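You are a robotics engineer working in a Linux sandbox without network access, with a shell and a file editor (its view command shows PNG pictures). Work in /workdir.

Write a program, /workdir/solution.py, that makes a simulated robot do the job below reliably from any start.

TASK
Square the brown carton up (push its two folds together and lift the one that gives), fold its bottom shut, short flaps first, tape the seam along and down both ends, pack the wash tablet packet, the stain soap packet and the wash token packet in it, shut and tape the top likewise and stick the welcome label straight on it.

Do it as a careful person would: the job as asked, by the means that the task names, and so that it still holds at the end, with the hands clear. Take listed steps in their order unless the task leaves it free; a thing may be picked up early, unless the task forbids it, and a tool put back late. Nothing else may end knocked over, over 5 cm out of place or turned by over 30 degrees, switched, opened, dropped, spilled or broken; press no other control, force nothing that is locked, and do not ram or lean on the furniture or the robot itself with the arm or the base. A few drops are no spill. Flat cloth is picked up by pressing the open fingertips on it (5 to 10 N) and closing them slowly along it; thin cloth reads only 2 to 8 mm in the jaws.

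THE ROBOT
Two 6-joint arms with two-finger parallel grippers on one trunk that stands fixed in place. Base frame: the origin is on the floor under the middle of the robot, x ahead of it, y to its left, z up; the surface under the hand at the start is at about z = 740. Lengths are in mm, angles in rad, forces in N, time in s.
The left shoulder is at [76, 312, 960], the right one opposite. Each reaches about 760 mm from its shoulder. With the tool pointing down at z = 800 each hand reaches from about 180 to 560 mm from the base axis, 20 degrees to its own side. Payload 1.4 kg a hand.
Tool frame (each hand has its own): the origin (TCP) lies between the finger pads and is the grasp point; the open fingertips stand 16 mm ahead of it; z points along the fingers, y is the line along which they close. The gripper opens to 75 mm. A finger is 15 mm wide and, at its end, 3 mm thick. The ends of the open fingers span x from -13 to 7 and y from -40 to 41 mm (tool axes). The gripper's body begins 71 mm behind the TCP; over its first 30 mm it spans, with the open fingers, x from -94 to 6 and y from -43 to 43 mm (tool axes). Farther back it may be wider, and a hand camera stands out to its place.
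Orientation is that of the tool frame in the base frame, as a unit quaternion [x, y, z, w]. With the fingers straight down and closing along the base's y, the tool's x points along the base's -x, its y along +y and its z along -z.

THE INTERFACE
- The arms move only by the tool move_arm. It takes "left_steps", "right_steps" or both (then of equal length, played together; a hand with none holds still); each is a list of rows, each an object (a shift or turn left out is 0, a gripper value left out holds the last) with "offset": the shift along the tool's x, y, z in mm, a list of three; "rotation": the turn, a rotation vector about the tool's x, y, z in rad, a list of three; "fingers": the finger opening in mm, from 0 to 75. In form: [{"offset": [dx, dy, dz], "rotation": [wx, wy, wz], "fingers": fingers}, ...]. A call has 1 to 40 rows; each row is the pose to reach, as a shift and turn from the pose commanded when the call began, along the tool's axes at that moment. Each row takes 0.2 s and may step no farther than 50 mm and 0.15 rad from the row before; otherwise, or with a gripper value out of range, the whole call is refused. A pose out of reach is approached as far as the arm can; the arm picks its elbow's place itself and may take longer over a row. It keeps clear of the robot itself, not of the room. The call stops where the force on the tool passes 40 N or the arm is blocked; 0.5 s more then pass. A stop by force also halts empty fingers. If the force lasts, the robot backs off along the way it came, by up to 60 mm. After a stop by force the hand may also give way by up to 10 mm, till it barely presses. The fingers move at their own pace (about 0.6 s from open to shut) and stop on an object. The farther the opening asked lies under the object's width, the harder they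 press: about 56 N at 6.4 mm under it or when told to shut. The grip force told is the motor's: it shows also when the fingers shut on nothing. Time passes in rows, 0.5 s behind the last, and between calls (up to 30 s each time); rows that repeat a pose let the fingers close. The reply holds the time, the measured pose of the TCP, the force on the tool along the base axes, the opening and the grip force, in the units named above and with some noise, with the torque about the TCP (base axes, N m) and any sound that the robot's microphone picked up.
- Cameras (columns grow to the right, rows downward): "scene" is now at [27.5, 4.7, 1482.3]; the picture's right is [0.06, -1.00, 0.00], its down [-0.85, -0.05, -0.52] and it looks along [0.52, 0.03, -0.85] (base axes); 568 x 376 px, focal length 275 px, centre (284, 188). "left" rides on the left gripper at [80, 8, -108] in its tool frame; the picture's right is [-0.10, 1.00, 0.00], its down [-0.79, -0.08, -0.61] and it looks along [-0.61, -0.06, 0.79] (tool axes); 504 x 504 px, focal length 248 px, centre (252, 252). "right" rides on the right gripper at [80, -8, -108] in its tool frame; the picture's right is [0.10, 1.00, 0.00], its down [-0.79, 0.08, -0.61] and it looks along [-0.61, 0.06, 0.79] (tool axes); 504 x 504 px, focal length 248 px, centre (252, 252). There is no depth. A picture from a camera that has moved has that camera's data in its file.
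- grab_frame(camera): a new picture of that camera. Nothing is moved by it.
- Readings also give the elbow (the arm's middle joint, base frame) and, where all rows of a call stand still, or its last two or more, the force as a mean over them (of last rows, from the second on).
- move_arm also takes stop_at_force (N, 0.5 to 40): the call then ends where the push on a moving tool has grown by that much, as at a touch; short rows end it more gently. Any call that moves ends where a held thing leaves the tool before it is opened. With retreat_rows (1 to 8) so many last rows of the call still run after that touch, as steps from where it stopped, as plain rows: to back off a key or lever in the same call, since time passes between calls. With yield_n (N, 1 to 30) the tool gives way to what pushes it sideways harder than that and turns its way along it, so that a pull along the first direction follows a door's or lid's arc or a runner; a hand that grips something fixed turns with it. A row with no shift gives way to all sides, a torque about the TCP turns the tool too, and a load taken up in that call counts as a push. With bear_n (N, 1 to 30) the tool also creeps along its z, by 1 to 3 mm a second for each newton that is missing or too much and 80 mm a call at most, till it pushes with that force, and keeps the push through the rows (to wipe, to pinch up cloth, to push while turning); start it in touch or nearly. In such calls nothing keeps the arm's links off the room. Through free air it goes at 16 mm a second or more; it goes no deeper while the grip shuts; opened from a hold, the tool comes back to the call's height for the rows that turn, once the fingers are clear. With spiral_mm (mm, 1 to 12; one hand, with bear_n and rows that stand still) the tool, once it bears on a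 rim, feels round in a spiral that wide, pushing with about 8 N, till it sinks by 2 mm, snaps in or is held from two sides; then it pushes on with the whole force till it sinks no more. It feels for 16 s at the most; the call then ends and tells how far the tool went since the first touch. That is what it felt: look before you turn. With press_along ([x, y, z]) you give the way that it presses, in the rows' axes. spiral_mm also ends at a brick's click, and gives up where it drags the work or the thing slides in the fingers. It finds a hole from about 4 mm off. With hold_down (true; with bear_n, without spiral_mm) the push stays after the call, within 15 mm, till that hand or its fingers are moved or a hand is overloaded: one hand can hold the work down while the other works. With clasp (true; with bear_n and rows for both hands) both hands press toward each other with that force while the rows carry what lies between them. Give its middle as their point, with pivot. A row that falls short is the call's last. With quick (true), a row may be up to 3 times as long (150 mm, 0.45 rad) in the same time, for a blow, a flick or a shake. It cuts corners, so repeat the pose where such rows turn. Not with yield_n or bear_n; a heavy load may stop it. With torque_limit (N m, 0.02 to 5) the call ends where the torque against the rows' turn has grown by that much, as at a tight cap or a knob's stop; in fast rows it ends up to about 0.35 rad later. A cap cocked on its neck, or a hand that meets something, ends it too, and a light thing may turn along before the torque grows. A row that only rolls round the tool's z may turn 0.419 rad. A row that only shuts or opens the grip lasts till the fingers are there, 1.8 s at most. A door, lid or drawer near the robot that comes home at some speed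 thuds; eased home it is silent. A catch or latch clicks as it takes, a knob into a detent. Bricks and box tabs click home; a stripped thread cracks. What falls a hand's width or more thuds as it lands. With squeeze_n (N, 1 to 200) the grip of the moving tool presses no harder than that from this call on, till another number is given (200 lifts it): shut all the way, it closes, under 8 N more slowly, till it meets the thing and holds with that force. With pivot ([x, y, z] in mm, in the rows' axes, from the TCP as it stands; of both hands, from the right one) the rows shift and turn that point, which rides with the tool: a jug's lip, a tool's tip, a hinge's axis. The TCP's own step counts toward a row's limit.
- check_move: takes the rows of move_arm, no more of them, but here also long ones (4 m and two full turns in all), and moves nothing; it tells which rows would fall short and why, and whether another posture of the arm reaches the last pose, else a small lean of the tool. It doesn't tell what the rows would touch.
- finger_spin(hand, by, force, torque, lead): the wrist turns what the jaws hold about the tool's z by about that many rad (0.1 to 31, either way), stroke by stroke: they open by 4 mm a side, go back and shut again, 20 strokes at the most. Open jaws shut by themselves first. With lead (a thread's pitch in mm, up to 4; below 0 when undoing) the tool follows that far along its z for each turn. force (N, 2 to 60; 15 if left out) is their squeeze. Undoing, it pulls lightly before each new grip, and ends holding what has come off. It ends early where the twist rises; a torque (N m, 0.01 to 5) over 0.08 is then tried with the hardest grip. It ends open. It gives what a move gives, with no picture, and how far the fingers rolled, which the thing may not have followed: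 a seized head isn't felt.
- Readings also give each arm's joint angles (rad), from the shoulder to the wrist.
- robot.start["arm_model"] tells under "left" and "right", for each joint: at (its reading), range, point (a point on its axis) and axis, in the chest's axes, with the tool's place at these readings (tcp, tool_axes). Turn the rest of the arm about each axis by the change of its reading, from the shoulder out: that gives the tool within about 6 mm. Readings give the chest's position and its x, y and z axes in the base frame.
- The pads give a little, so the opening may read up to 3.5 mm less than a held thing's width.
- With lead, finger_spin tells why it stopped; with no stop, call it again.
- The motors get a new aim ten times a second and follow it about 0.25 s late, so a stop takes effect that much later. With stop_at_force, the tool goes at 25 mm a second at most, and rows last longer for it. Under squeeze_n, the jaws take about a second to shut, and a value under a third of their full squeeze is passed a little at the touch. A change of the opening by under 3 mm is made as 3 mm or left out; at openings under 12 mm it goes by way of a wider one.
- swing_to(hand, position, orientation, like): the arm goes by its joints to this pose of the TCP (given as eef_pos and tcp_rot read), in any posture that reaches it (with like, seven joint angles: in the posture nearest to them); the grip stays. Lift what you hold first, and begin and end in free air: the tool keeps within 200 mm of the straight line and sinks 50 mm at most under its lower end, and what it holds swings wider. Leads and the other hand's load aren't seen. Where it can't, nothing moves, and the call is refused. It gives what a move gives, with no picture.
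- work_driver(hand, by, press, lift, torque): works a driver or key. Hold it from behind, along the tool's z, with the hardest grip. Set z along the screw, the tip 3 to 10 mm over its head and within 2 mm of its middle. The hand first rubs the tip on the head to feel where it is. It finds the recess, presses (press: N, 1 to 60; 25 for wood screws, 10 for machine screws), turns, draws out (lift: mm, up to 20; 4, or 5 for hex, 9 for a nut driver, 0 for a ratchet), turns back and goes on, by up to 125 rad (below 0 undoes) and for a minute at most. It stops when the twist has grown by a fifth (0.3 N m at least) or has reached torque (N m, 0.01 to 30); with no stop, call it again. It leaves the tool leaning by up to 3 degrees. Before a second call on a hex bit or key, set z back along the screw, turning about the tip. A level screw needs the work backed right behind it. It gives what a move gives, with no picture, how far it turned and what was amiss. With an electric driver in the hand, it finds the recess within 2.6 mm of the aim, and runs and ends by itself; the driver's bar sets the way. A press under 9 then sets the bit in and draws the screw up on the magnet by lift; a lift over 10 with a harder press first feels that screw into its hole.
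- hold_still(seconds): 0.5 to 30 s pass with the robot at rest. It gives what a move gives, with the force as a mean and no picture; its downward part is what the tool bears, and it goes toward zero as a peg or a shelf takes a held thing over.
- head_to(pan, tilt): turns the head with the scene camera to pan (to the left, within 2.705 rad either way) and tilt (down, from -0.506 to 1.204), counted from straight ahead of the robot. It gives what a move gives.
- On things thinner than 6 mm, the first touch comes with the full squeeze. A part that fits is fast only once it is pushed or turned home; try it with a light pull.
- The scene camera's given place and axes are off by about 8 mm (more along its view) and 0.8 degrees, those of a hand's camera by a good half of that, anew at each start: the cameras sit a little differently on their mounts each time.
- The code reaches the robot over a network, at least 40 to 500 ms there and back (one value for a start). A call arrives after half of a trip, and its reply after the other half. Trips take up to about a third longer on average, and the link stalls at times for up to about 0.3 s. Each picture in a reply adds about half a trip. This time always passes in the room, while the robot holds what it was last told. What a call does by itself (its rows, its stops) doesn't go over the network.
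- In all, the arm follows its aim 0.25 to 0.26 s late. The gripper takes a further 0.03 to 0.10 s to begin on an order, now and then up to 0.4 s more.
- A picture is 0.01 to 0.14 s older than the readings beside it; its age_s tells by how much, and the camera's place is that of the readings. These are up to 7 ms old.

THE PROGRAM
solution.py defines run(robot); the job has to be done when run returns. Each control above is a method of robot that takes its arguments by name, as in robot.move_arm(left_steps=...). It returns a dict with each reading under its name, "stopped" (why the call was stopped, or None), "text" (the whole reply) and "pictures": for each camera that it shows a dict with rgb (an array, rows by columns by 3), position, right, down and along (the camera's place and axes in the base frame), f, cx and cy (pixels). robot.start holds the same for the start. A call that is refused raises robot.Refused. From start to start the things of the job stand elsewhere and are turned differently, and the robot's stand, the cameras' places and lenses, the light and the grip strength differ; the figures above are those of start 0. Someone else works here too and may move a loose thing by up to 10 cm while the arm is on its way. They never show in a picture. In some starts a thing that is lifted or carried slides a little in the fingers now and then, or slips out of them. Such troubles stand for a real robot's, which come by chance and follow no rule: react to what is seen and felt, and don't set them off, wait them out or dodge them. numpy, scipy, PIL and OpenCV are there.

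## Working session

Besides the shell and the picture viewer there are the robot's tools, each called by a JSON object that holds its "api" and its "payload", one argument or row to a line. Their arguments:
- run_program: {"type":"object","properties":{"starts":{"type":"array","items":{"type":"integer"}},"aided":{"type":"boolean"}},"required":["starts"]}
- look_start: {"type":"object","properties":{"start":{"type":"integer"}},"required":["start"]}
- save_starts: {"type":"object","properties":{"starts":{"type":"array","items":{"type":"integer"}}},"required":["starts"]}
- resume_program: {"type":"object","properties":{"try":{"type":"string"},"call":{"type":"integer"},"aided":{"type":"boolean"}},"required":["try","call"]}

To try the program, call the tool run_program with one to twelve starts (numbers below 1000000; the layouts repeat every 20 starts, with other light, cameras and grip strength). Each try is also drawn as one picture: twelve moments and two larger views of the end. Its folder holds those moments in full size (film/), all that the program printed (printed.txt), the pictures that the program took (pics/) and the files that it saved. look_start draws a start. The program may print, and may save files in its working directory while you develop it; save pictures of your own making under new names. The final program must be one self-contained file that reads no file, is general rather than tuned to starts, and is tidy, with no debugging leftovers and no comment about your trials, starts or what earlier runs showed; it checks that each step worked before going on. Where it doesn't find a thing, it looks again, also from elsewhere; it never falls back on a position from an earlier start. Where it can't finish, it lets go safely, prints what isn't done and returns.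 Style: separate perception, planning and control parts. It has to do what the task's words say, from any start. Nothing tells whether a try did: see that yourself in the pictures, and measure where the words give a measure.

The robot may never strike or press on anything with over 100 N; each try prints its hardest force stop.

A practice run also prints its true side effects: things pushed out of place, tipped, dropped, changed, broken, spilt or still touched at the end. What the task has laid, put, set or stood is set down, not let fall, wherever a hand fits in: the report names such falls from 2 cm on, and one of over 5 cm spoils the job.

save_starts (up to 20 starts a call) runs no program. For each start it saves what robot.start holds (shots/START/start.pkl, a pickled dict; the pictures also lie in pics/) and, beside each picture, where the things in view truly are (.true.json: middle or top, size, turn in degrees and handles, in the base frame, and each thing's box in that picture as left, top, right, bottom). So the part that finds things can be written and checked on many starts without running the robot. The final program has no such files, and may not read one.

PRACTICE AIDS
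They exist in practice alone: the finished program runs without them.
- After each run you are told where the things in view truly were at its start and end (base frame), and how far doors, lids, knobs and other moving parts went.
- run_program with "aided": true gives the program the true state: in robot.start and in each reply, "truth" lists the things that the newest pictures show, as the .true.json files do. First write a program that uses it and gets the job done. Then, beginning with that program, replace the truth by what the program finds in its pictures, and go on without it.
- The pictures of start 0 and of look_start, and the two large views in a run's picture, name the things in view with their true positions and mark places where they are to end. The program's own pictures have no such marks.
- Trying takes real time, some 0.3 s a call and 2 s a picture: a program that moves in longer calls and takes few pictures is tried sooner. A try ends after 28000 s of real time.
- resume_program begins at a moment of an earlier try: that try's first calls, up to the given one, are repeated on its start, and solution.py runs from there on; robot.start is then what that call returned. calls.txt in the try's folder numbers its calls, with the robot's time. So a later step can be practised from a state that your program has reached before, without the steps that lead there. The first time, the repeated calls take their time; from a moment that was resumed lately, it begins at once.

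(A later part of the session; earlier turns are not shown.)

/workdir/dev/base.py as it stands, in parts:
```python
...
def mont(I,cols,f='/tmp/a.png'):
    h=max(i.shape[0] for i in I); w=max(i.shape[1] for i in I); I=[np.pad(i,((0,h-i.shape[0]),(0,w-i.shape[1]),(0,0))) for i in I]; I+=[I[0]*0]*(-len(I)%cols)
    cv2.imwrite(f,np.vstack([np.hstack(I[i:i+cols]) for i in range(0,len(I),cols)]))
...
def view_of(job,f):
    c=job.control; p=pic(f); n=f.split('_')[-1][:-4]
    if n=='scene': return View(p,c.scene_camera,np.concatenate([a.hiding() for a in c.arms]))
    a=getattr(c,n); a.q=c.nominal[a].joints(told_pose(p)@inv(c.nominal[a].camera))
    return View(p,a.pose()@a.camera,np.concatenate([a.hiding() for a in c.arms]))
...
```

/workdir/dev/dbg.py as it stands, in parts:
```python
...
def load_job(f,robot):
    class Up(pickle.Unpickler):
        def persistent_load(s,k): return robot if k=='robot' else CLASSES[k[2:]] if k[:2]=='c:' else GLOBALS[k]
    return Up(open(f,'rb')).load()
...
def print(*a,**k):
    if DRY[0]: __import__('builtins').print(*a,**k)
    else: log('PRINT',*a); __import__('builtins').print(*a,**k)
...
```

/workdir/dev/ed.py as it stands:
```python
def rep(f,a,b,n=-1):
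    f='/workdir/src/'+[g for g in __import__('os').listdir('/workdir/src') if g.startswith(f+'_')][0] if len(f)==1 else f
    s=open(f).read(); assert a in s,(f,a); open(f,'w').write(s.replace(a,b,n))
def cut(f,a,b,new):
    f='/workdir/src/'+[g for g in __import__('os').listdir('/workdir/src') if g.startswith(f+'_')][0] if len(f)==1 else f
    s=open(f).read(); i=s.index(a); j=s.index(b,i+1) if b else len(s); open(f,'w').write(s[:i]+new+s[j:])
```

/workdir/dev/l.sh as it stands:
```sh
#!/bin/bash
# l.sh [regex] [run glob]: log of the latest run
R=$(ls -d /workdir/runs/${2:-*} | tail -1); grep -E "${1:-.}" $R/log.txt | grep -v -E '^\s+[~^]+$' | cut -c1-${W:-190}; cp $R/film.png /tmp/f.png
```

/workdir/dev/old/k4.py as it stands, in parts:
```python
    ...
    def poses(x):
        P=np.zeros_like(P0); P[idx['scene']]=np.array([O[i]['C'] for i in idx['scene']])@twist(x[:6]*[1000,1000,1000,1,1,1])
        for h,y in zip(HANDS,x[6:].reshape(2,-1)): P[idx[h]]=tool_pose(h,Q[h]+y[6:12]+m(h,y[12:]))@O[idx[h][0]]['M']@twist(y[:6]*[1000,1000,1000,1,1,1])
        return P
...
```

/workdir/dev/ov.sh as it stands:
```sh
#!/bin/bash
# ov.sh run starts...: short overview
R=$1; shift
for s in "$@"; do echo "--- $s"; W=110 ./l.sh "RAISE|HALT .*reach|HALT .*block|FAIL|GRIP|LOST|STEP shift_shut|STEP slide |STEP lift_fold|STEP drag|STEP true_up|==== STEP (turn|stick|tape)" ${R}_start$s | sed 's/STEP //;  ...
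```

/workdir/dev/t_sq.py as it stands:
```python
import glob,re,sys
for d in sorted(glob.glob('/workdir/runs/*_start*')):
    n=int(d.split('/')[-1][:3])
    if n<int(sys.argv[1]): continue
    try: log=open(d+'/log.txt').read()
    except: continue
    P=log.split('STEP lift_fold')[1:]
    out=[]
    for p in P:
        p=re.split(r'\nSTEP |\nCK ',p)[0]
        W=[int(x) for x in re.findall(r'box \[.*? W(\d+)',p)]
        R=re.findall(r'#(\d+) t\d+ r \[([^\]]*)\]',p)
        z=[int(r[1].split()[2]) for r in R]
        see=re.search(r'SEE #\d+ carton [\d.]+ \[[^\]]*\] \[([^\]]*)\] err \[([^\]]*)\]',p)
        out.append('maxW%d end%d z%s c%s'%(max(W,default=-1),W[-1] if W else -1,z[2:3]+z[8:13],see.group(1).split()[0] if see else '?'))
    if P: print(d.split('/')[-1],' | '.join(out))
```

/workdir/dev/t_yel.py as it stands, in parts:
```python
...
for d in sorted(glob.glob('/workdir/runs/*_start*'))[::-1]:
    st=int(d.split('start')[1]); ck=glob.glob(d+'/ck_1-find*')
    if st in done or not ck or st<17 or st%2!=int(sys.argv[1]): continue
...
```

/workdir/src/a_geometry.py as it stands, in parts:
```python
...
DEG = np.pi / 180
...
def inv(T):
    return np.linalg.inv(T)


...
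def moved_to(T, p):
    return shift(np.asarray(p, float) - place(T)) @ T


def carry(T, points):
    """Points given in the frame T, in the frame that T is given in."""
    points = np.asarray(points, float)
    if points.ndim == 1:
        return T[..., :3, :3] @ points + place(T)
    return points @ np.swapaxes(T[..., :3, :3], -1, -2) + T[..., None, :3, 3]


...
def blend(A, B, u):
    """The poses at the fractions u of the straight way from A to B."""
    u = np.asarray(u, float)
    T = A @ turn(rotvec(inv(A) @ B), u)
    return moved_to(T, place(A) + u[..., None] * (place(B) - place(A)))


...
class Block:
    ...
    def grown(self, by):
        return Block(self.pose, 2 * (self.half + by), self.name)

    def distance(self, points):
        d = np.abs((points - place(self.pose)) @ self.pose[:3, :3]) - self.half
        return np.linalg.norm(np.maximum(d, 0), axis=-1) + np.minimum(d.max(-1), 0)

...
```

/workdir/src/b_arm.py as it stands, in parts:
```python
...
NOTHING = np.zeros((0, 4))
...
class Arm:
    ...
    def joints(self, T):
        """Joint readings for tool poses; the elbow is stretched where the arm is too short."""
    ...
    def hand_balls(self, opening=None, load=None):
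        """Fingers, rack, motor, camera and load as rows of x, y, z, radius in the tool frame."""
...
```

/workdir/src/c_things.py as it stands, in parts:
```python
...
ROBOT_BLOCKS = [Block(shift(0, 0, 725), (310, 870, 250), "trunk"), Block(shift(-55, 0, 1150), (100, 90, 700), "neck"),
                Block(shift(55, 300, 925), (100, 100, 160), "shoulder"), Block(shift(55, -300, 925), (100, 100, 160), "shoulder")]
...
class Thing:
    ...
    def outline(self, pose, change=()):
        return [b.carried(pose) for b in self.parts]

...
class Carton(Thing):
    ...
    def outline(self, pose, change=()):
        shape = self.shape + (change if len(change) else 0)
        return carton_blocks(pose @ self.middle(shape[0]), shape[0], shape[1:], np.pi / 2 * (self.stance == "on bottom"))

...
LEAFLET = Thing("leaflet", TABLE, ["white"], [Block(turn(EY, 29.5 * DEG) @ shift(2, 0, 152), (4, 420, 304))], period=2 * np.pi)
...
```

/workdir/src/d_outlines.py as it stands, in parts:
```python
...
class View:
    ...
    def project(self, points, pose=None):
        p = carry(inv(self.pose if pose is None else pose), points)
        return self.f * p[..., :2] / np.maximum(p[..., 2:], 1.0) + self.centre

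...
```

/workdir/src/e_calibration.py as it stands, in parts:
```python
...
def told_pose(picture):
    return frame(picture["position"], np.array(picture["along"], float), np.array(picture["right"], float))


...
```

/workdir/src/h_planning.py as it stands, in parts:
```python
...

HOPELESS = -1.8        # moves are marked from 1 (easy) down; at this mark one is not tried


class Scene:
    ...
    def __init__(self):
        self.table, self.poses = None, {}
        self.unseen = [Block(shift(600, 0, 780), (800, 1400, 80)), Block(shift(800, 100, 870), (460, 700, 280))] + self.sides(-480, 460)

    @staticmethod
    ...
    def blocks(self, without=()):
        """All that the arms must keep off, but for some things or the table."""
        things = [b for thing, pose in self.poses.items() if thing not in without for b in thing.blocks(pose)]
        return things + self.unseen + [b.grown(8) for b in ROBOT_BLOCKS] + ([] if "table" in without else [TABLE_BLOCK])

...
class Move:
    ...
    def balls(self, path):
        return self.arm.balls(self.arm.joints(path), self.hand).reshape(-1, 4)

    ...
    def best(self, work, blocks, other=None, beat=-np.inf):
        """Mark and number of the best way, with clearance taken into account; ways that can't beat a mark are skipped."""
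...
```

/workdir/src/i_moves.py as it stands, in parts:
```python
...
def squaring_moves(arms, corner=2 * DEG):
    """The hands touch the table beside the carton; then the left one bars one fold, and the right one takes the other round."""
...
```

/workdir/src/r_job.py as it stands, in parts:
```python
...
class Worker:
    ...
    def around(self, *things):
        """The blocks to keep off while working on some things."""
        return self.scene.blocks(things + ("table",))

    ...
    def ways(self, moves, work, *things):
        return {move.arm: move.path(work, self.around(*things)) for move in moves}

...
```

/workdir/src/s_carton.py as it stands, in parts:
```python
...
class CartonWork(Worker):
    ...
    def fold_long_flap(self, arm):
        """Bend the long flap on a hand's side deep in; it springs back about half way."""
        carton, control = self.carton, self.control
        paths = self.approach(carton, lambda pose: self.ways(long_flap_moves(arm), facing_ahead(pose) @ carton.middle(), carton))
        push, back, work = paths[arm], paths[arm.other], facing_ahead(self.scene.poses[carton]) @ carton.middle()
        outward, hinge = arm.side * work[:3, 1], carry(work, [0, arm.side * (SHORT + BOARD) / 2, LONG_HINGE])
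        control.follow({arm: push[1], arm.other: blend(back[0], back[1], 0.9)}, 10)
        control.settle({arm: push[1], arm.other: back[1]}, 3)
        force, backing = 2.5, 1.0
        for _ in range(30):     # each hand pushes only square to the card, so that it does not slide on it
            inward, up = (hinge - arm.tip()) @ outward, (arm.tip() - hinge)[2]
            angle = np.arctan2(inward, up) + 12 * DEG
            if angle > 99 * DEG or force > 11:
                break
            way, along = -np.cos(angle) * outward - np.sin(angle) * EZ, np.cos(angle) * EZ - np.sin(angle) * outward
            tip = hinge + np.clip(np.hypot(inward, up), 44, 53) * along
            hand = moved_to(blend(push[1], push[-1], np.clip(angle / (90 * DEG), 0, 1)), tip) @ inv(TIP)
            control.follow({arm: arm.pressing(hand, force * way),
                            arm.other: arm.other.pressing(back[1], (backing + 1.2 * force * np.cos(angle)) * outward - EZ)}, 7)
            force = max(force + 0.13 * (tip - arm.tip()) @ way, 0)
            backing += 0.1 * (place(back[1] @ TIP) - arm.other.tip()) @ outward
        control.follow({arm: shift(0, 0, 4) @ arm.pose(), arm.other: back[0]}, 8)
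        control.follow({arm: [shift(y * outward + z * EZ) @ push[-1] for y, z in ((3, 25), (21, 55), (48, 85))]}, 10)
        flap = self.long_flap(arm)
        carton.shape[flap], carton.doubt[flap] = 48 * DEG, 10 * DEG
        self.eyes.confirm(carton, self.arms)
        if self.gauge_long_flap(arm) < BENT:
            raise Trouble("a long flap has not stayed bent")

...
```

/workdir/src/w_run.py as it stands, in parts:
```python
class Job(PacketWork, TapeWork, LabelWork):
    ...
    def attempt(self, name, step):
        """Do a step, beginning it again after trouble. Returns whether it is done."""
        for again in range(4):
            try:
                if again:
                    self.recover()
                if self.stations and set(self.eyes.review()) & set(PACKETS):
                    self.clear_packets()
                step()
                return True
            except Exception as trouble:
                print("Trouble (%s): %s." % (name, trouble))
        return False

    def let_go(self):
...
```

```bash
cd /workdir/dev; cat > t_b1.py <<'E'
from base import *
job=load_job(glob.glob('/workdir/runs/113_start65/ck_slide_flat_138*')[0],None)[0]
c=job.carton; P0=job.scene.poses[c]; P=moved_to(P0,[292,-8,740])
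paths=job.ways(squaring_moves(job.arms),P0,c)
for m in squaring_moves(job.arms): print(m.best(P0,job.around(c)))
for a,p in paths.items():
  p=P@inv(P0)@p
  for f in (0,.44,1):
    q=a.joints(blend(p[0],p[1],f)); n=job.control.nominal[a]
    for nm,B in (('nom',n.balls(q,n.hand_balls(0,NOTHING))),('cal',a.balls(q,n.hand_balls(0,NOTHING)))):
      for b in ROBOT_BLOCKS[:1]:
        d=b.distance(B[:,:3])-B[:,3]; k=d.argmin()
        print(a.name,f,nm,q.round(2),b.name,d[k].round(),B[k].round())
E
python3 t_b1.py; grep -n "def squaring_moves" -A26 ../src/i_moves.py; sed -n 150,255p ../src/h_planning.py; cat ../src/j_stations.py | sed -n 1,60p
```

```text
(np.float64(0.40172921571377634), np.int64(2))
(np.float64(0.7613170050389544), np.int64(1))
left 0 nom [-0.   0.2  2.5  0.3  0.9 -0. ] trunk 22.0 [180. 281. 887.  22.]
left 0 cal [-0.   0.2  2.5  0.3  0.9 -0. ] trunk 25.0 [189. 285. 883.  22.]
left 0.44 nom [-0.   0.3  2.5  0.1  0.9 -0. ] trunk 5.0 [180. 281. 860.  22.]
left 0.44 cal [-0.   0.3  2.5  0.1  0.9 -0. ] trunk 12.0 [189. 285. 857.  22.]
left 1 nom [-0.   0.5  2.5 -0.   0.9 -0. ] trunk 3.0 [180. 281. 826.  22.]
left 1 cal [-0.   0.5  2.5 -0.   0.9 -0. ] trunk 12.0 [189. 285. 823.  22.]
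right 0 nom [-0.1  0.3  2.3  0.6  0.9 -0.1] trunk 51.0 [ 191. -300.  913.   22.]
right 0 cal [-0.1  0.3  2.3  0.6  0.9 -0.1] trunk 39.0 [ 192. -304.  899.   22.]
right 0.44 nom [-0.1  0.5  2.3  0.5  0.9 -0.1] trunk 29.0 [ 191. -301.  886.   22.]
right 0.44 cal [-0.1  0.5  2.3  0.5  0.9 -0.1] trunk 21.0 [ 192. -304.  873.   22.]
right 1 nom [-0.1  0.6  2.4  0.4  0.9 -0.1] trunk 14.0 [ 191. -301.  853.   22.]
right 1 cal [-0.1  0.6  2.4  0.4  0.9 -0.1] trunk 15.0 [ 192. -304.  839.   22.]
114:def squaring_moves(arms, corner=2 * DEG):
115-    """The hands touch the table beside the carton; then the left one bars one fold, and the right one takes the other round."""
116-    a, half = np.r_[corner, squaring_angles(corner)], (LONG + SHORT * np.cos(corner)) / 2
117-    pitch, x = grid([0, 10, 20], [0, -20])
118-    lean, cost = np.interp(np.r_[0, a], [45 * DEG, 105 * DEG], [40, 55]), (pitch / 100 - x / 200)[:, 0]
119-    apart = np.r_[16, 16, 2 + 0 * a[1:]]
120-    barring = half + apart, 0 * lean
121-    rising = LONG - half + apart + np.r_[SHORT, SHORT * np.cos(a) + 3 * np.sin(a)], np.r_[0, (SHORT + 2) * np.sin(a) - 2]
122-    return [Move(arm, hovering(reaching(arm, x, y, z, lean, pitch)), cost).within(ACROSS) for arm, (y, z) in zip(arms, (barring, rising))]
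123-
124-
125-TIPPING = np.array([0, 0, 10, 20, 30, 45, 60, 75, 90]) * DEG
126-
127-
128-def tipped(tube, start, goal):
129-    """Poses of the lying tube while it tips over its far edge and is brought to a goal."""
130-    reach, height = LONG_HINGE + FLAP, place(tube.middle())[2]
131-    rolled = shift(0, reach, 0) @ turn(EX, -TIPPING) @ shift(0, -reach, 0)
132-    home = np.clip(TIPPING / (45 * DEG) - 1, 0, 1)
133-    return blend(start, goal @ shift(0, -reach - height, 0), home) @ shift(0, 0, 4 * np.sin(np.pi * home)) @ rolled
134-
135-
136-def tipping_move(arm, tube, poses):
137-    """Take the near upper flap of the lying tube between the jaws and carry it through those poses.
138-
139-    The hand comes down on it at a slope, and keeps that slope until the rising flap lies along its fingers.
140-    """
        for some in np.array_split(hopeful, 1 + len(hopeful) * move.paths[..., 0, 0].size // 100000) if len(hopeful) else []:
            bound[some] = np.minimum(bound[some], move.ease(stations[some])[1].max(-1) - cost[some])
    found, tried = (HOPELESS, 0), 0
    for i in np.argsort(-bound):
        mark = bound[i]
        for move in moves:
            if mark > found[0] + 0.01:
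                mark = min(mark, move.best(stations[i], blocks, None, found[0] + cost[i])[0] - cost[i])
        if getting_there and mark > found[0] + 0.01:
            mark, tried = min(mark, getting_there(stations[i]) - cost[i]), tried + 1
        found = (mark, i) if mark > found[0] + 0.01 else found
        if tried > (40 if found[0] <= HOPELESS else 12):
            break
    return found


def route(arm, start, goal, hand, blocks, other, room=22.0):
    """Postures from start to goal between which straight joint moves keep clear."""
    ends = arm.balls(np.array([start, goal]), hand)
    end_gaps = clearance(ends, blocks, other)
    least_bend = min(FOREARM_BEND + 0.55, start[2], goal[2]) - 0.01

    def free(a, b):
        q = np.linspace(a, b, int(np.abs(b - a).max() / 0.035) + 2)
        balls = arm.balls(q, hand)
        away = np.linalg.norm(balls[:, None, :, :3] - ends[..., :3], axis=-1).max(-1)
        need = np.minimum(room, (np.minimum(end_gaps, room) - 3 + 0.12 * away).min(1))
        return (clearance(balls, blocks, other) >= need).all() and (q[:, 2] > least_bend).all()

    def shortened(way):
        kept, i = [way[0]], 0
        while i < len(way) - 1:
            i = next(j for j in range(len(way) - 1, i, -1) if j == i + 1 or free(way[i], way[j]))
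            kept.append(way[i])
        return kept

    def escapes(q):
        T = arm.pose(q)
        tries = [shift(0, 0, up) @ T @ shift(0, 0, -back) for up, back in
                 ((60, 0), (0, 50), (60, 50), (130, 0), (130, 70), (220, 60), (0, 120))]
        return [e for e in arm.joints(np.array(tries)) if joint_margin(e) > 0.02 and free(q, e)]

    if free(start, goal):
        return [start, goal]
    trees = [[[q]] + [[q, e] for e in escapes(q)] for q in (start, goal)]
    for a, b in sorted(itertools.product(*trees), key=lambda ab: np.abs(np.diff(ab[0] + ab[1][::-1], axis=0)).sum()):
        if free(a[-1], b[-1]):
            return shortened(a + b[::-1])
    rng = np.random.default_rng(0)
    for n in range(500):
        grow, meet = trees[n % 2], trees[1 - n % 2]
        aim = np.clip(start + (goal - start) * rng.random() + rng.normal(size=6) * (0.25 + n / 800) - [0, 0.15, 0.1, 0, 0, 0],
                      JOINT_LOW + 0.1, JOINT_HIGH - 0.1)
        near = min(grow, key=lambda way: np.linalg.norm(way[-1] - aim))
        aim = near[-1] + (aim - near[-1]) * min(1, 0.6 / np.linalg.norm(aim - near[-1]))
        if free(near[-1], aim):
            grow.append(near + [aim])
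            far = min(meet, key=lambda way: np.linalg.norm(way[-1] - aim))
            if free(aim, far[-1]):
                way = grow[-1] + far[::-1]
                return shortened(way[::-1] if n % 2 else way)
    raise Trouble("the %s arm finds no free way" % arm.name)


def slide_route(thing, start, goal, blocks, table, room=12.0):
    """Poses along which a thing slides over the table from start to goal, bent round what is in the way."""
    half = np.linspace(0, 1, 7)
    bends = np.array([shift(dx, dy, 0) @ blend(start, goal, u) for u in (0.5, 0, 1)
                      for dx in (0, -40, 40, -90, 90) for dy in (0, -40, 40, -100, 100, -180, 180)])
    routes = np.array([np.r_[blend(start, bend, half), blend(bend, goal, half[1:])] for bend in bends])
    gaps = clearance(carry_balls(routes, thing.balls()), blocks)
    lack = np.maximum(np.minimum(room, gaps[:, [0, -1]].min(1, keepdims=True)) - gaps, 0).max(1)
    lack += np.maximum(min(40, inside(table, place(start))) - inside(table, place(routes)), 0).max(1)
    steps, turns = gap_between(routes[:, :-1], routes[:, 1:])
    return routes[np.argmin(np.hypot(steps, 100 * turns).sum(1) + 40 * lack + np.linspace(0, 1, len(routes)))]


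def rest_pose(arm):
    """Where a hand waits: beside the work and out of the scene camera's way."""
    return arm.pose(np.array([-0.35, -0.15, 1.55, 1.0, np.pi / 2, -0.1]) - arm.zero)


def watch_pose(arm):
    """Where a hand's camera sees the work from the side."""
    return arm.pose(np.array([-0.46, -0.22, 1.95, 1.3, 0.74, -1.1]) - arm.zero)


def view_axis(arm):
    """The middle of that part of a hand's picture which the fingers leave free, as a frame in the tool frame."""
    return arm.camera @ turn(EX, 22 * DEG)


def survey_postures(arm, scene, count=10):
    """Postures that differ as much as they can while the hand's camera looks at the table's middle."""
    q = np.random.default_rng(1).uniform([-0.3, -0.6, 0.9, -1.0, 0.6, -1.8], [1.3, 1.0, 2.4, 1.35, 2.55, 1.8], (6000, 6))
    eyes = arm.pose(q) @ view_axis(arm)
    sight = np.array([500, 50 * arm.side, TABLE]) - place(eyes)
    far = np.linalg.norm(sight, axis=1)
    q = q[(np.sum(sight * eyes[:, :3, 2], 1) > 0.93 * far) & (far > 230) & (far < 480) & (-sight[:, 2] > 0.45 * far)]
    q = q[clearance(arm.balls(q), scene.blocks(), arm.other.balls()) > 65]
    picked = [q[np.linalg.norm(q - q.mean(0), axis=1).argmin()]]
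    while len(picked) < count:
        picked.append(q[np.linalg.norm(q[:, None] - picked, axis=-1).min(1).argmax()])
    return sorted(picked, key=lambda posture: -posture[5] * arm.side)


class Stations:
    """The places on the table where the steps are best done, chosen by reach and by the room between the other things."""

    def __init__(self, scene, arms, carton):
        self.table, self.arms = scene.table, arms
        self.fixed = scene.blocks(PACKETS + [carton, "table"])
        self.taken = []                 # balls of the carton and the hands in the planned steps
        self.lengthwise, self.crosswise = {}, {}
        for stance in ("on flaps", "on bottom"):
            box = Carton(stance, 90)
            moves = closing_moves(arms)
            self.lengthwise[stance] = self.choose(box, np.arange(-45, -4, 5), [m.within(box.middle()) for m in moves], flat_pose(390, 30, 0, -0.3))
            moves = crosswise_moves(arms, stance)
            self.crosswise[stance] = self.choose(box, [-90, -80, -100], [m.within(box.middle()) for m in moves],
                                                 moved_to(inv(ACROSS), place(self.lengthwise[stance])))
        beside = moved_to(inv(ACROSS), place(self.crosswise["on flaps"]) - (SHORT / 2) * EY)
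        tube, shut = Carton("lying", 76), Carton("on flaps", 90, 90)
        tipping = tipped(tube, shift(-55, 0, 0), shift(-55, 0, 0))
        self.flat = self.choose(carton, [-90, -80, -100, -70, -110], squaring_moves(arms) + [tipping_move(arms[0], tube, tipping)],
                                beside, overhang=35)
        self.taken += [carry_balls(self.flat @ pose, tube.balls()) for pose in tipping]
        flip = Clasp(shut, HERE, HERE, np.pi)
        self.flipping = self.choose(shut, [0, -10, 10], [flip.holding_move(arm) for arm in arms], moved_to(HERE, place(self.lengthwise["on flaps"])))
        self.taken.append(carry_balls(self.flipping, flip.swept))
        route = slide_route(carton, scene.poses[carton], self.flat, self.fixed, self.table)
        taken = np.concatenate(self.taken + [carry_balls(route, carton.balls()).reshape(-1, 4)])
        taken = taken[taken[:, 2] - taken[:, 3] < TABLE + 90]
        self.taken = taken[np.unique(taken // 8, axis=0, return_index=True)[1]]

    def choose(self, thing, yaws, moves, near, overhang=8):
        mark, spot = carton_spot(thing, yaws, moves, near, self.table, self.fixed, overhang=overhang)
        if mark <= HOPELESS:
            raise Trouble("there is no place on the table for one of the steps")
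        self.taken += [carry_balls(spot, bounds(thing).balls(40))] + [move.balls(move.path(spot, self.fixed)) for move in moves]
        return spot


def bounds(thing):
    centres = thing.balls()[:, :3]
    return Block(shift((centres.min(0) + centres.max(0)) / 2), np.ptp(centres, axis=0))


def carton_spot(carton, yaws, moves, near, table, blocks, taken=None, overhang=8):
    """Mark and pose of the best place for doing some moves on the carton, not far from another place."""
    x, y, yaw = (column[:, 0] for column in grid(np.arange(290, 500, 12), np.arange(-120, 200, 15), yaws))
    spots, hull = flat_pose(x, y, carton.level, yaw * DEG), bounds(carton)
    spots = spots[inside(table, carry(spots, hull.corners())).min(1) > -overhang]
    cost = (-crowding(clearance(carry_balls(spots, hull.balls(40)), blocks, taken), 30) + np.abs(wrap(yaw_of(spots) - yaw_of(near), np.pi)) / 3
            + np.linalg.norm((place(spots) - place(near))[:, :2], axis=1) / 800)
    mark, best = best_station(spots, cost, moves, blocks)
    return mark, spots[best]


def label_spot(arms, box, roll, blocks):
    """Mark and pose of that place for the label, on a carton with its middle at a pose, where both hands have the most room."""
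    laying, pinning = laying_move(arms[1], roll), pinning_move(arms[0])

    def mark(spot):
        ease, way = laying.best(spot, blocks, None, HOPELESS)
        return ease if ease <= HOPELESS else min(ease, pinning.best(spot, blocks, letting_go(arms[1], spot @ laying.paths[way]), HOPELESS)[0])
```

```bash
cd /workdir/dev; python3 - <<'E'
from ed import *
rep('h','''        self.table, self.poses = None, {}
''','''        self.table, self.poses = None, {}
        self.body_room = BODY_ROOM
''')
rep('h','[b.grown(8) for b in ROBOT_BLOCKS]','[b.grown(self.body_room) for b in ROBOT_BLOCKS]')
rep('h','''is not tried
''','''is not tried
BODY_ROOM = 10.0       # the robot keeps its arms about this far off its own body
''')
rep('w','''        for again in range(4):
''','''        self.scene.body_room = BODY_ROOM
        for again in range(5):
''')
rep('w','''                print("Trouble (%s): %s." % (name, trouble))
        return False''','''                print("Trouble (%s): %s." % (name, trouble))
                self.scene.body_room += 8 * ("robot's body" in str(trouble))
        return False''')
E
for s in 57 64; do for n in $(grep -n "RAISE a long" ../runs/113_start$s/log.txt | cut -d: -f1); do echo "== $s $n"; sed -n "$((n-62)),$((n))p" ../runs/113_start$s/log.txt | python3 -c "
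import sys,re
L=sys.stdin.read().split('\n'); i=max(k for k,l in enumerate(L) if l.startswith('SEE') and k<len(L)-6) if any(l.startswith('SEE') for l in L[:-6]) else 0
for l in L[i:]:
    l=re.sub(r' w 0.0 m.*','',l); l=re.sub(r'z\d+ tilt0 up\d+ W\d+','',l); print(l[:110])
" | head -60 | awk 'NR<4 || /box/ || NR%4==0'; done; done 2>&1 | head -120
```

```text
== 57 535
SEE #321 carton 1.74 [420  27 -22] [91 40 93  0 91] err [-5.2 -0.8 -0.8] z866 W87 BB=46 FT=2 LB=90 RB=90
   #322 t477 r [384 -59 967] lag [-1  0  0] F [-2 -2 -1]
   #322 t477 l [452 104 901] lag [ 1  1 -4] F [3 0 0]
      box [426  28 -22]  BB=46 LB=90 RB=90
      box [425  27 -22]  BB=46 LB=90 RB=90
   #324 t479 r [390 -47 972] lag [ -6 -14  -2] F [-4 -4 -1]
      box [426  24 -22] z869 tilt2 up178 W87 BB=46 FB=8 LB=90 RB=90
   #325 t480 l [449 100 904] lag [ 7 10 -3] F [-1  4  0]
      box [426  25 -22] z870 tilt3 up177 W87 BB=46 FB=11 LB=88 RB=90
      box [426  25 -22] z870 tilt3 up177 W88 BB=46 FB=13 LB=88 RB=90
      box [426  25 -22] z871 tilt3 up177 W88 BB=46 FB=16 LB=88 RB=90
   #328 t483 r [398 -28 968] lag [ -9 -29   2] F [-3 -6  2]
      box [426  25 -22] z871 tilt3 up177 W88 BB=46 FB=21 LB=88 RB=90
   #329 t484 l [449 100 903] lag [14 18 -8] F [2 5 0]
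      box [426  25 -22] z870 tilt3 up177 W88 BB=46 FB=23 LB=88 RB=90
      box [427  26 -22] z867 tilt1 up179 W88 BB=46 BT=4 FB=25 LB=88 RB=90
      box [427  26 -22]  BB=46 BT=4 FB=27 LB=88 RB=90
   #332 t487 r [394 -31 947] lag [-13 -47  -2] F [-3 -8  3]
      box [427  26 -22]  BB=46 BT=4 FB=28 LB=88 RB=90
      box [427  26 -22]  BB=46 BT=4 FB=30 LB=88 RB=90
   #335 t489 r [394 -29 944] lag [-13 -54   1] F [-3 -9  5]
      box [427  26 -22]  BB=46 BT=4 FB=31 LB=88 RB=90
   #336 t491 l [460 125 905] lag [-1 -1  0] F [-2  0  0]
      box [434  44 -25]  BB=45 BT=2 FB=16 LB=88 RB=90
      box [441  53 -23]  BB=45 BT=2 FB=14 LB=88 RB=90
SEE #340 carton 1.61 [435  52 -22] [90 42 93 40 89] err [-5.9 -0.7  0.7] z866 W87 BB=45 BT=2 FB=14 LB=88 RB=90
== 57 1212
SEE #704 carton 1.78 [422  83 -21] [86 46 95  0 95] err [-5.9 -2.4 -0. ] z792 W87 BB=90 BT=46 LB=90 LT=94 RT=9
   #705 t1040 r [389  -5 894] lag [ 0 -1  0] F [-1 -1  0]
   #705 t1040 l [451 162 829] lag [ 0  2 -3] F [1 0 0]
   #706 t1041 r [390  -4 894] lag [ 1 -1  1] F [-1  0  0]
      box [428  84 159]  BB=90 BT=46 FT=7 LB=90 LT=94 RT=94
      box [428  84 159]  BB=90 BT=46 FT=10 LB=90 LT=94 RT=94
   #709 t1044 r [395  16 894] lag [-10 -27  -5] F [ 0 -2  1]
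      box [428  84 159]  BB=90 BT=46 FT=14 LB=90 LT=94 RT=94
   #710 t1045 l [449 158 830] lag [13 18 -7] F [-1  3  1]
      box [428  84 159]  BB=90 BT=46 FT=18 LB=90 LT=94 RT=94
      box [428  84 159]  BB=90 BT=46 FT=22 LB=90 LT=94 RT=94
      box [428  84 159]  BB=90 BT=46 FT=24 LB=90 LT=94 RT=94
   #713 t1048 r [399  26 878] lag [ -9 -38  -2] F [-3 -5  4]
      box [428  84 159]  BB=90 BT=46 FT=26 LB=90 LT=94 RT=94
   #714 t1049 l [449 156 831] lag [17 23 -9] F [3 8 0]
      box [428  84 159]  BB=90 BT=46 FT=27 LB=90 LT=94 RT=94
   #716 t1050 r [398  25 872] lag [-10 -50  -4] F [ -6 -11   2]
   #718 t1052 r [397  25 870] lag [-11 -56  -4] F [ -3 -10   4]
      box [428  84 159]  BB=90 BT=46 FT=28 LB=90 LT=94 RT=94
   #719 t1053 l [448 156 831] lag [ 23  30 -14] F [ 4 10  1]
      box [428  84 159]  BB=90 BT=46 FT=30 LB=90 LT=94 RT=94
      box [432  97 155]  BB=90 BT=46 FT=18 LB=90 LT=94 RT=94
      box [438 106 155]  BB=90 BT=46 FT=13 LB=90 LT=94 RT=94
RAISE a long flap has not stayed bent fold_long_flap:2582 < fold_shut:2524 < step:3130 < attempt:2887 < run:31
== 64 997
SEE #576 carton 1.93 [432  85 -20] [87 39 91  0 94] err [-10.8  -3.2  -0.1] z792 W87 BB=90 BT=47 FB=90 LB=90 L
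   #577 t967 r [402  -4 893] lag [ 2 -2 -1] F [-4 -4 -2]
   #577 t967 l [460 165 827] lag [ 0  2 -4] F [2 0 0]
      box [442  88 160]  BB=90 BT=47 LB=90 LT=91 RT=93
   #579 t970 l [457 160 830] lag [ 9 13 -3] F [1 3 0]
      box [442  88 160]  BB=90 BT=47 FT=8 LB=90 LT=91 RT=93
      box [442  88 161]  BB=90 BT=47 FT=11 LB=90 LT=91 RT=93
      box [442  88 161]  BB=90 BT=47 FT=13 LB=90 LT=91 RT=93
   #582 t973 r [407  19 892] lag [-11 -33  -5] F [-2 -6  0]
      box [442  88 161]  BB=90 BT=47 FT=16 LB=90 LT=91 RT=93
   #583 t974 l [457 159 829] lag [15 21 -9] F [3 5 1]
      box [442  88 161]  BB=90 BT=47 FT=21 LB=90 LT=91 RT=93
      box [442  88 161]  BB=90 BT=47 FT=25 LB=90 LT=91 RT=93
      box [442  88 161]  BB=90 BT=47 FT=26 LB=90 LT=91 RT=93
   #586 t977 r [409  27 875] lag [ -9 -42  -3] F [-2 -6  3]
      box [442  88 161]  BB=90 BT=47 FT=27 LB=90 LT=91 RT=93
   #587 t978 l [457 159 829] lag [ 18  25 -12] F [4 7 1]
   #589 t980 l [456 159 829] lag [ 20  28 -14] F [ 0  6 -2]
      box [442  88 161]  BB=90 BT=47 FT=29 LB=90 LT=91 RT=93
   #591 t982 r [407  25 867] lag [-10 -60  -6] F [ -4 -10   5]
      box [446  98 159]  BB=90 BT=47 FT=20 LB=90 LT=91 RT=93
      box [453 111 158]  BB=90 BT=47 FT=14 LB=90 LT=91 RT=93
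RAISE a long flap has not stayed bent fold_long_flap:2582 < fold_shut:2524 < step:3130 < attempt:2887 < run:31
```

```bash
cd /workdir/dev; grep -n "def long_flap_moves" -A14 ../src/i_moves.py; cat > t_lf4.py <<'E'
import re,glob,sys,numpy as np
for f in sorted(sum((glob.glob('/workdir/runs/%s_*/log.txt'%r) for r in sys.argv[1:]),[])):
    L=open(f).read().split('\n'); ends=[k for k,l in enumerate(L) if l.startswith('CK fold_long_flap') or l.startswith('RAISE a long')]; o=[]
    for e in ends:
        S=[k for k in range(e) if L[k].startswith('SEE')]; seg=L[S[-2]:S[-1]]
        tips={'l':[],'r':[]}; rows=[]; cur={}; ang={}
        for l in seg:
            m=re.match(r'\s+#\d+ t\d+ ([lr]) \[(.*?)\] lag \[(.*?)\]',l)
            if m: cur[m[1]]=(np.array(m[2].split(),float),np.array(m[3].split(),float))
            if l.strip().startswith('box') and len(cur)==2:
                z=float(re.search(r' z(\d+)',l)[1]); ang=dict((a,float(b)) for a,b in re.findall(r' ([BF][BT])=(-?\d+)',l)); rows.append((dict(cur),ang,z))
        if not rows: continue
        s=max('lr',key=lambda s:rows[0][0][s][0][2]); top=rows[0][2]<830; keys=['FT','BT'] if top else ['FB','BB']
        k=max(keys,key=lambda k:np.ptp([r[1].get(k,0) for r in rows])); A=np.array([r[1].get(k,0) for r in rows]); n=A.argmax()+1
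        Z=np.array([r[0][s][0][2]-(843 if top else 917) for r in rows])[:n]; G=np.array([np.linalg.norm(r[0][s][1]) for r in rows])[:n]
        o.append('%s%s z%d/%d lag%d max%d n%d'%('!' if 'RAISE' in L[e] else '',s,np.interp(26,A[:n],Z),np.interp(45,A[:n],Z),G.max(),A.max(),n))
    print(f.split('start')[1][:2],' | '.join(o))
E
python3 t_lf4.py 112 113
```

```text
212:def long_flap_moves(arm):
213-    """With the seam pointing away from the robot: one hand bends its long flap deep in, the other backs the far wall."""
214-    y, z, lean = np.array([[60, 55, 5], [16, 50, 5], [-25, 44, 10], [-44, 25, 15], [-51, 0, 20]]).T
215-    half = (SHORT + BOARD) / 2
216-    pitch, more = grid([5, 15, 25], [0, 8])
217-    push = Move(arm, reaching(arm, 0, half + y, LONG_HINGE + z, lean + more, pitch, 90), (np.abs(pitch - 15) + more)[:, 0] / 100)
218-    pitch, lean = grid([0, 10, 20, 30], [50, 40])
219-    back = reaching(arm.other, 0, half + 3 + np.array([28, 0]), LONG_HINGE - 12, lean, pitch)
220-    return [push, Move(arm.other, back, (np.abs(pitch - 10) + 50 - lean)[:, 0] / 100)]
221-
222-
223-# The lane of the tape has its origin on the middle of the seam and its x along the stroke, toward the robot.
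224-LANE = shift(0, 0, LONG_HINGE + 2) @ turn(EZ, np.pi)
225-END = LONG / 2 + BOARD + ROLLER_RADIUS      # the roller's middle when it lies on an end wall
226-ROLLING_FORCE, HOLDING_FORCE = 6.0, 20.0    # tape sticks from about 4 N on; the carton must not slide under that
47 l z52/35 lag37 max90 n16 | r z52/37 lag38 max90 n16 | l z47/30 lag39 max90 n16 | r z36/24 lag51 max87 n17
48 l z50/33 lag40 max90 n16 | r z36/24 lag57 max90 n17 | l z45/27 lag45 max90 n18 | r z37/25 lag55 max90 n15
49 l z51/37 lag36 max90 n16 | r z53/38 lag37 max90 n15 | l z45/29 lag49 max90 n18 | r z47/26 lag49 max90 n18
50 l z48/26 lag45 max89 n15 | r z50/21 lag50 max88 n16 | l z47/31 lag45 max90 n17 | !r z37/27 lag53 max32 n11 | r z46/29 lag63 max90 n15
51 l z51/33 lag42 max90 n16 | r z51/25 lag47 max90 n18 | l z47/34 lag40 max90 n16 | r z46/24 lag54 max90 n17
52 l z51/36 lag35 max90 n16 | r z51/33 lag44 max90 n16 | l z48/34 lag36 max88 n15 | r z39/24 lag69 max90 n16
53 l z50/33 lag42 max90 n17 | r z44/32 lag52 max90 n15 | l z48/34 lag42 max90 n16 | r z48/26 lag54 max90 n18
54 l z50/33 lag41 max90 n17 | r z51/27 lag45 max90 n17 | l z44/29 lag48 max90 n17 | r z47/25 lag49 max90 n16
55 l z49/25 lag45 max90 n18 | r z50/25 lag47 max90 n19 | l z44/27 lag43 max90 n19 | r z47/24 lag54 max90 n19
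56 l z50/33 lag40 max90 n15 | r z51/28 lag47 max90 n16 | l z46/29 lag41 max90 n16 | r z47/23 lag51 max90 n17
57 l z48/24 lag47 max90 n18 | !r z34/27 lag55 max31 n13 | l z49/46 lag21 max87 n9 | r z31/21 lag63 max90 n18 | l z45/27 lag45 max90 n17 | !r z35/26 lag58 max30 n10 | r z42/26 lag55 max90 n16
58 l z51/36 lag37 max90 n16 | r z51/28 lag46 max90 n17 | l z47/32 lag41 max88 n15 | r z46/25 lag46 max88 n17
59 l z50/32 lag40 max90 n16 | r z53/39 lag37 max90 n15 | l z47/33 lag45 max90 n16 | r z47/27 lag48 max90 n18
60 l z51/35 lag36 max90 n16 | r z52/35 lag39 max90 n15 | l z46/32 lag42 max90 n16 | r z46/26 lag49 max90 n18
61 l z51/34 lag43 max90 n16 | r z50/34 lag38 max90 n15 | l z46/29 lag47 max90 n19 | r z49/24 lag51 max90 n17
62 l z48/21 lag49 max90 n18 | r z51/24 lag50 max86 n16 | l z45/24 lag46 max90 n18 | r z46/26 lag50 max90 n17
63 l z51/33 lag36 max88 n16 | r z50/34 lag40 max90 n15 | l z46/28 lag40 max90 n16 | r z47/25 lag49 max90 n16
64 l z49/33 lag37 max89 n16 | r z50/26 lag42 max90 n16 | l z48/30 lag46 max90 n17 | !r z37/25 lag56 max29 n10 | r z43/28 lag60 max90 n16
65 
66 l z50/33 lag43 max90 n17 | r z51/27 lag47 max90 n16 | l z49/34 lag39 max90 n16 | r z37/25 lag54 max90 n15
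```

```bash
cd /workdir/dev; python3 - <<'E'
from ed import *
rep('s','''            tip = hinge + np.clip(np.hypot(inward, up), 44, 53) * along
''','''            tip = hinge + np.clip(np.hypot(inward, up), np.interp(angle, [55 * DEG, 95 * DEG], [53, 44]), 55) * along
''')
E
for s in 55 56 57 58 59 60 61 62 63 64 66; do echo -n "$s: "; C=700 ./ov.sh 113 $s | tail -1 | sed 's/=tape the bottom//; s/=turn the carton over/|turn/; s/=tape the top//; s/=stick the label on/|label/; s/tilt//g; s/fold_long_flap:[^=G]*//g' | cut -c1-330; done; python3 t_sq.py 113 | cut -c1-220; grep -h "LOST" ../runs/11[23]_*/log.txt | cut -c1-100 | head
```

```text
55: slide lift_fold true_up  G -0.7  89.1 true 89 |turn shift_shut shift_shut  G -0.4  90.1 true 90 |label slide 
56: slide lift_fold true_up  G -0.7  89.9 true 90 |turn shift_shut  G -1.1  89.5 true 90 |label slide 
57: drag_packet wash tablet packet drag_packet stain soap packet drag_packet stain soap packet drag_packet stain soap packet slide lift_fold slide lift_fold true_up RAISE a long flap has not stayed bent G 1.1  91.4 true 90 |turn shift_shut RAISE a long flap has not stayed bent G -0.1  90.5 true 90 |label slide 
58: slide lift_fold true_up  G -1.2  89.4 true 90 |turn shift_shut  G -1.2  90.0 true 90 |label slide 
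59: slide lift_fold true_up  G 0.2  90.7 true 91 |turn shift_shut shift_shut shift_shut shift_shut  G -0.4  90.3 true 90 |label slide 
60: slide slide lift_fold true_up  G -0.1  90.0 true 90 |turn shift_shut  G 0.3  90.6 true 90 |label slide 
61: slide lift_fold true_up  G 1.7  91.5 true 91 |turn shift_shut shift_shut  G 0.7  91.4 true 91 |label slide slide 
62: slide lift_fold true_up  G 2.8  92.6 true 93 |turn shift_shut shift_shut  G 0.7  91.1 true 90 |label slide 
63: slide lift_fold true_up  G 0.1  90.6 true 91 |turn shift_shut shift_shut  G 0.4  90.8 true 90 |label slide 
64: slide lift_fold true_up  G -0.4  90.0 true 90 |turn shift_shut RAISE a long flap has not stayed bent G 0.5  91.1 true 90 |label slide 
66: slide lift_fold true_up  G -2.2  87.9 true 89 |turn shift_shut  G -1.8  88.7 true 89 |label slide 
113_start55 maxW135 end79 z[738, 747, 746, 747, 749, 758] c2
113_start56 maxW135 end79 z[738, 745, 746, 746, 746, 755] c2
113_start57 maxW2 end2 z[740, 748, 749, 749, 750, 772] c2 | maxW135 end78 z[740, 747, 747, 748, 749, 757] c2
113_start58 maxW135 end78 z[740, 748, 749, 749, 748, 758] c2
113_start59 maxW135 end78 z[738, 745, 745, 746, 749, 757] c2
113_start60 maxW135 end78 z[739, 746, 746, 747, 752, 759] c2
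113_start61 maxW135 end78 z[737, 745, 745, 745, 747, 757] c2
113_start62 maxW135 end78 z[738, 747, 746, 746, 748, 758] c2
113_start63 maxW135 end75 z[740, 749, 750, 749, 750, 758] c2
113_start64 maxW134 end72 z[739, 747, 747, 745, 751, 758] c2
113_start65 maxW2 end2 z[740, 744, 745, 746, 746, 749] c2 | maxW2 end2 z[] c2 | maxW2 end2 z[] c2 | maxW2 end2 z[] c2 | maxW2 end2 z[767] c2
113_start66 maxW135 end78 z[739, 745, 748, 747, 749, 757] c2
```

```bash
cd /workdir/dev; ls /workdir/*.png /workdir/dev/*.png /tmp/*leaf* 2>/dev/null | head; cat > t_leaf.py <<'E'
from base import *
best=[]
for d in sorted(glob.glob('/workdir/runs/113_start*'))[:8]:
    job=load_job(glob.glob(d+'/ck_1-find*')[0],None)[0]; P=job.scene.poses[LEAFLET]; B=LEAFLET.outline(P)[0]
    for f in glob.glob(d+'/pics/*_left.png')+glob.glob(d+'/pics/*_right.png'):
        p=json.load(open(f.replace('.png','.json'))); p=p.get('camera',p) if isinstance(p.get('camera'),dict) else p
        E=told_pose(p); c=carry(B.pose,[(0,y,z) for y in (-200,200) for z in (-145,145)]); q=carry(inv(E),c); uv=p['f']*q[:,:2]/q[:,2:]+252
        if (q[:,2]>0).all() and (uv>0).all() and (uv<504).all() and (uv[:,1]<330).all(): best.append((cv2.contourArea(cv2.convexHull(np.float32(uv))),f,d))
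best.sort(reverse=True); I=[]
for a,f,d in best[:2]:
    job=load_job(glob.glob(d+'/ck_1-find*')[0],None)[0]; B=LEAFLET.outline(job.scene.poses[LEAFLET])[0]; v=view_of(job,f)
    g=np.array([[(-2,y,z) for y in np.arange(215,-215,-.6)] for z in np.arange(160,-160,-.6)])
    I.append(cv2.remap(v.raw[...,::-1],*np.moveaxis(np.float32(v.project(carry(B.pose,g))),-1,0),cv2.INTER_CUBIC)); print(a,f)
mont(I,2)
E
python3 t_leaf.py
```

```text
45130.64583473615 /workdir/runs/113_start62/pics/024_left.png
41354.63173207594 /workdir/runs/113_start62/pics/177_left.png
```

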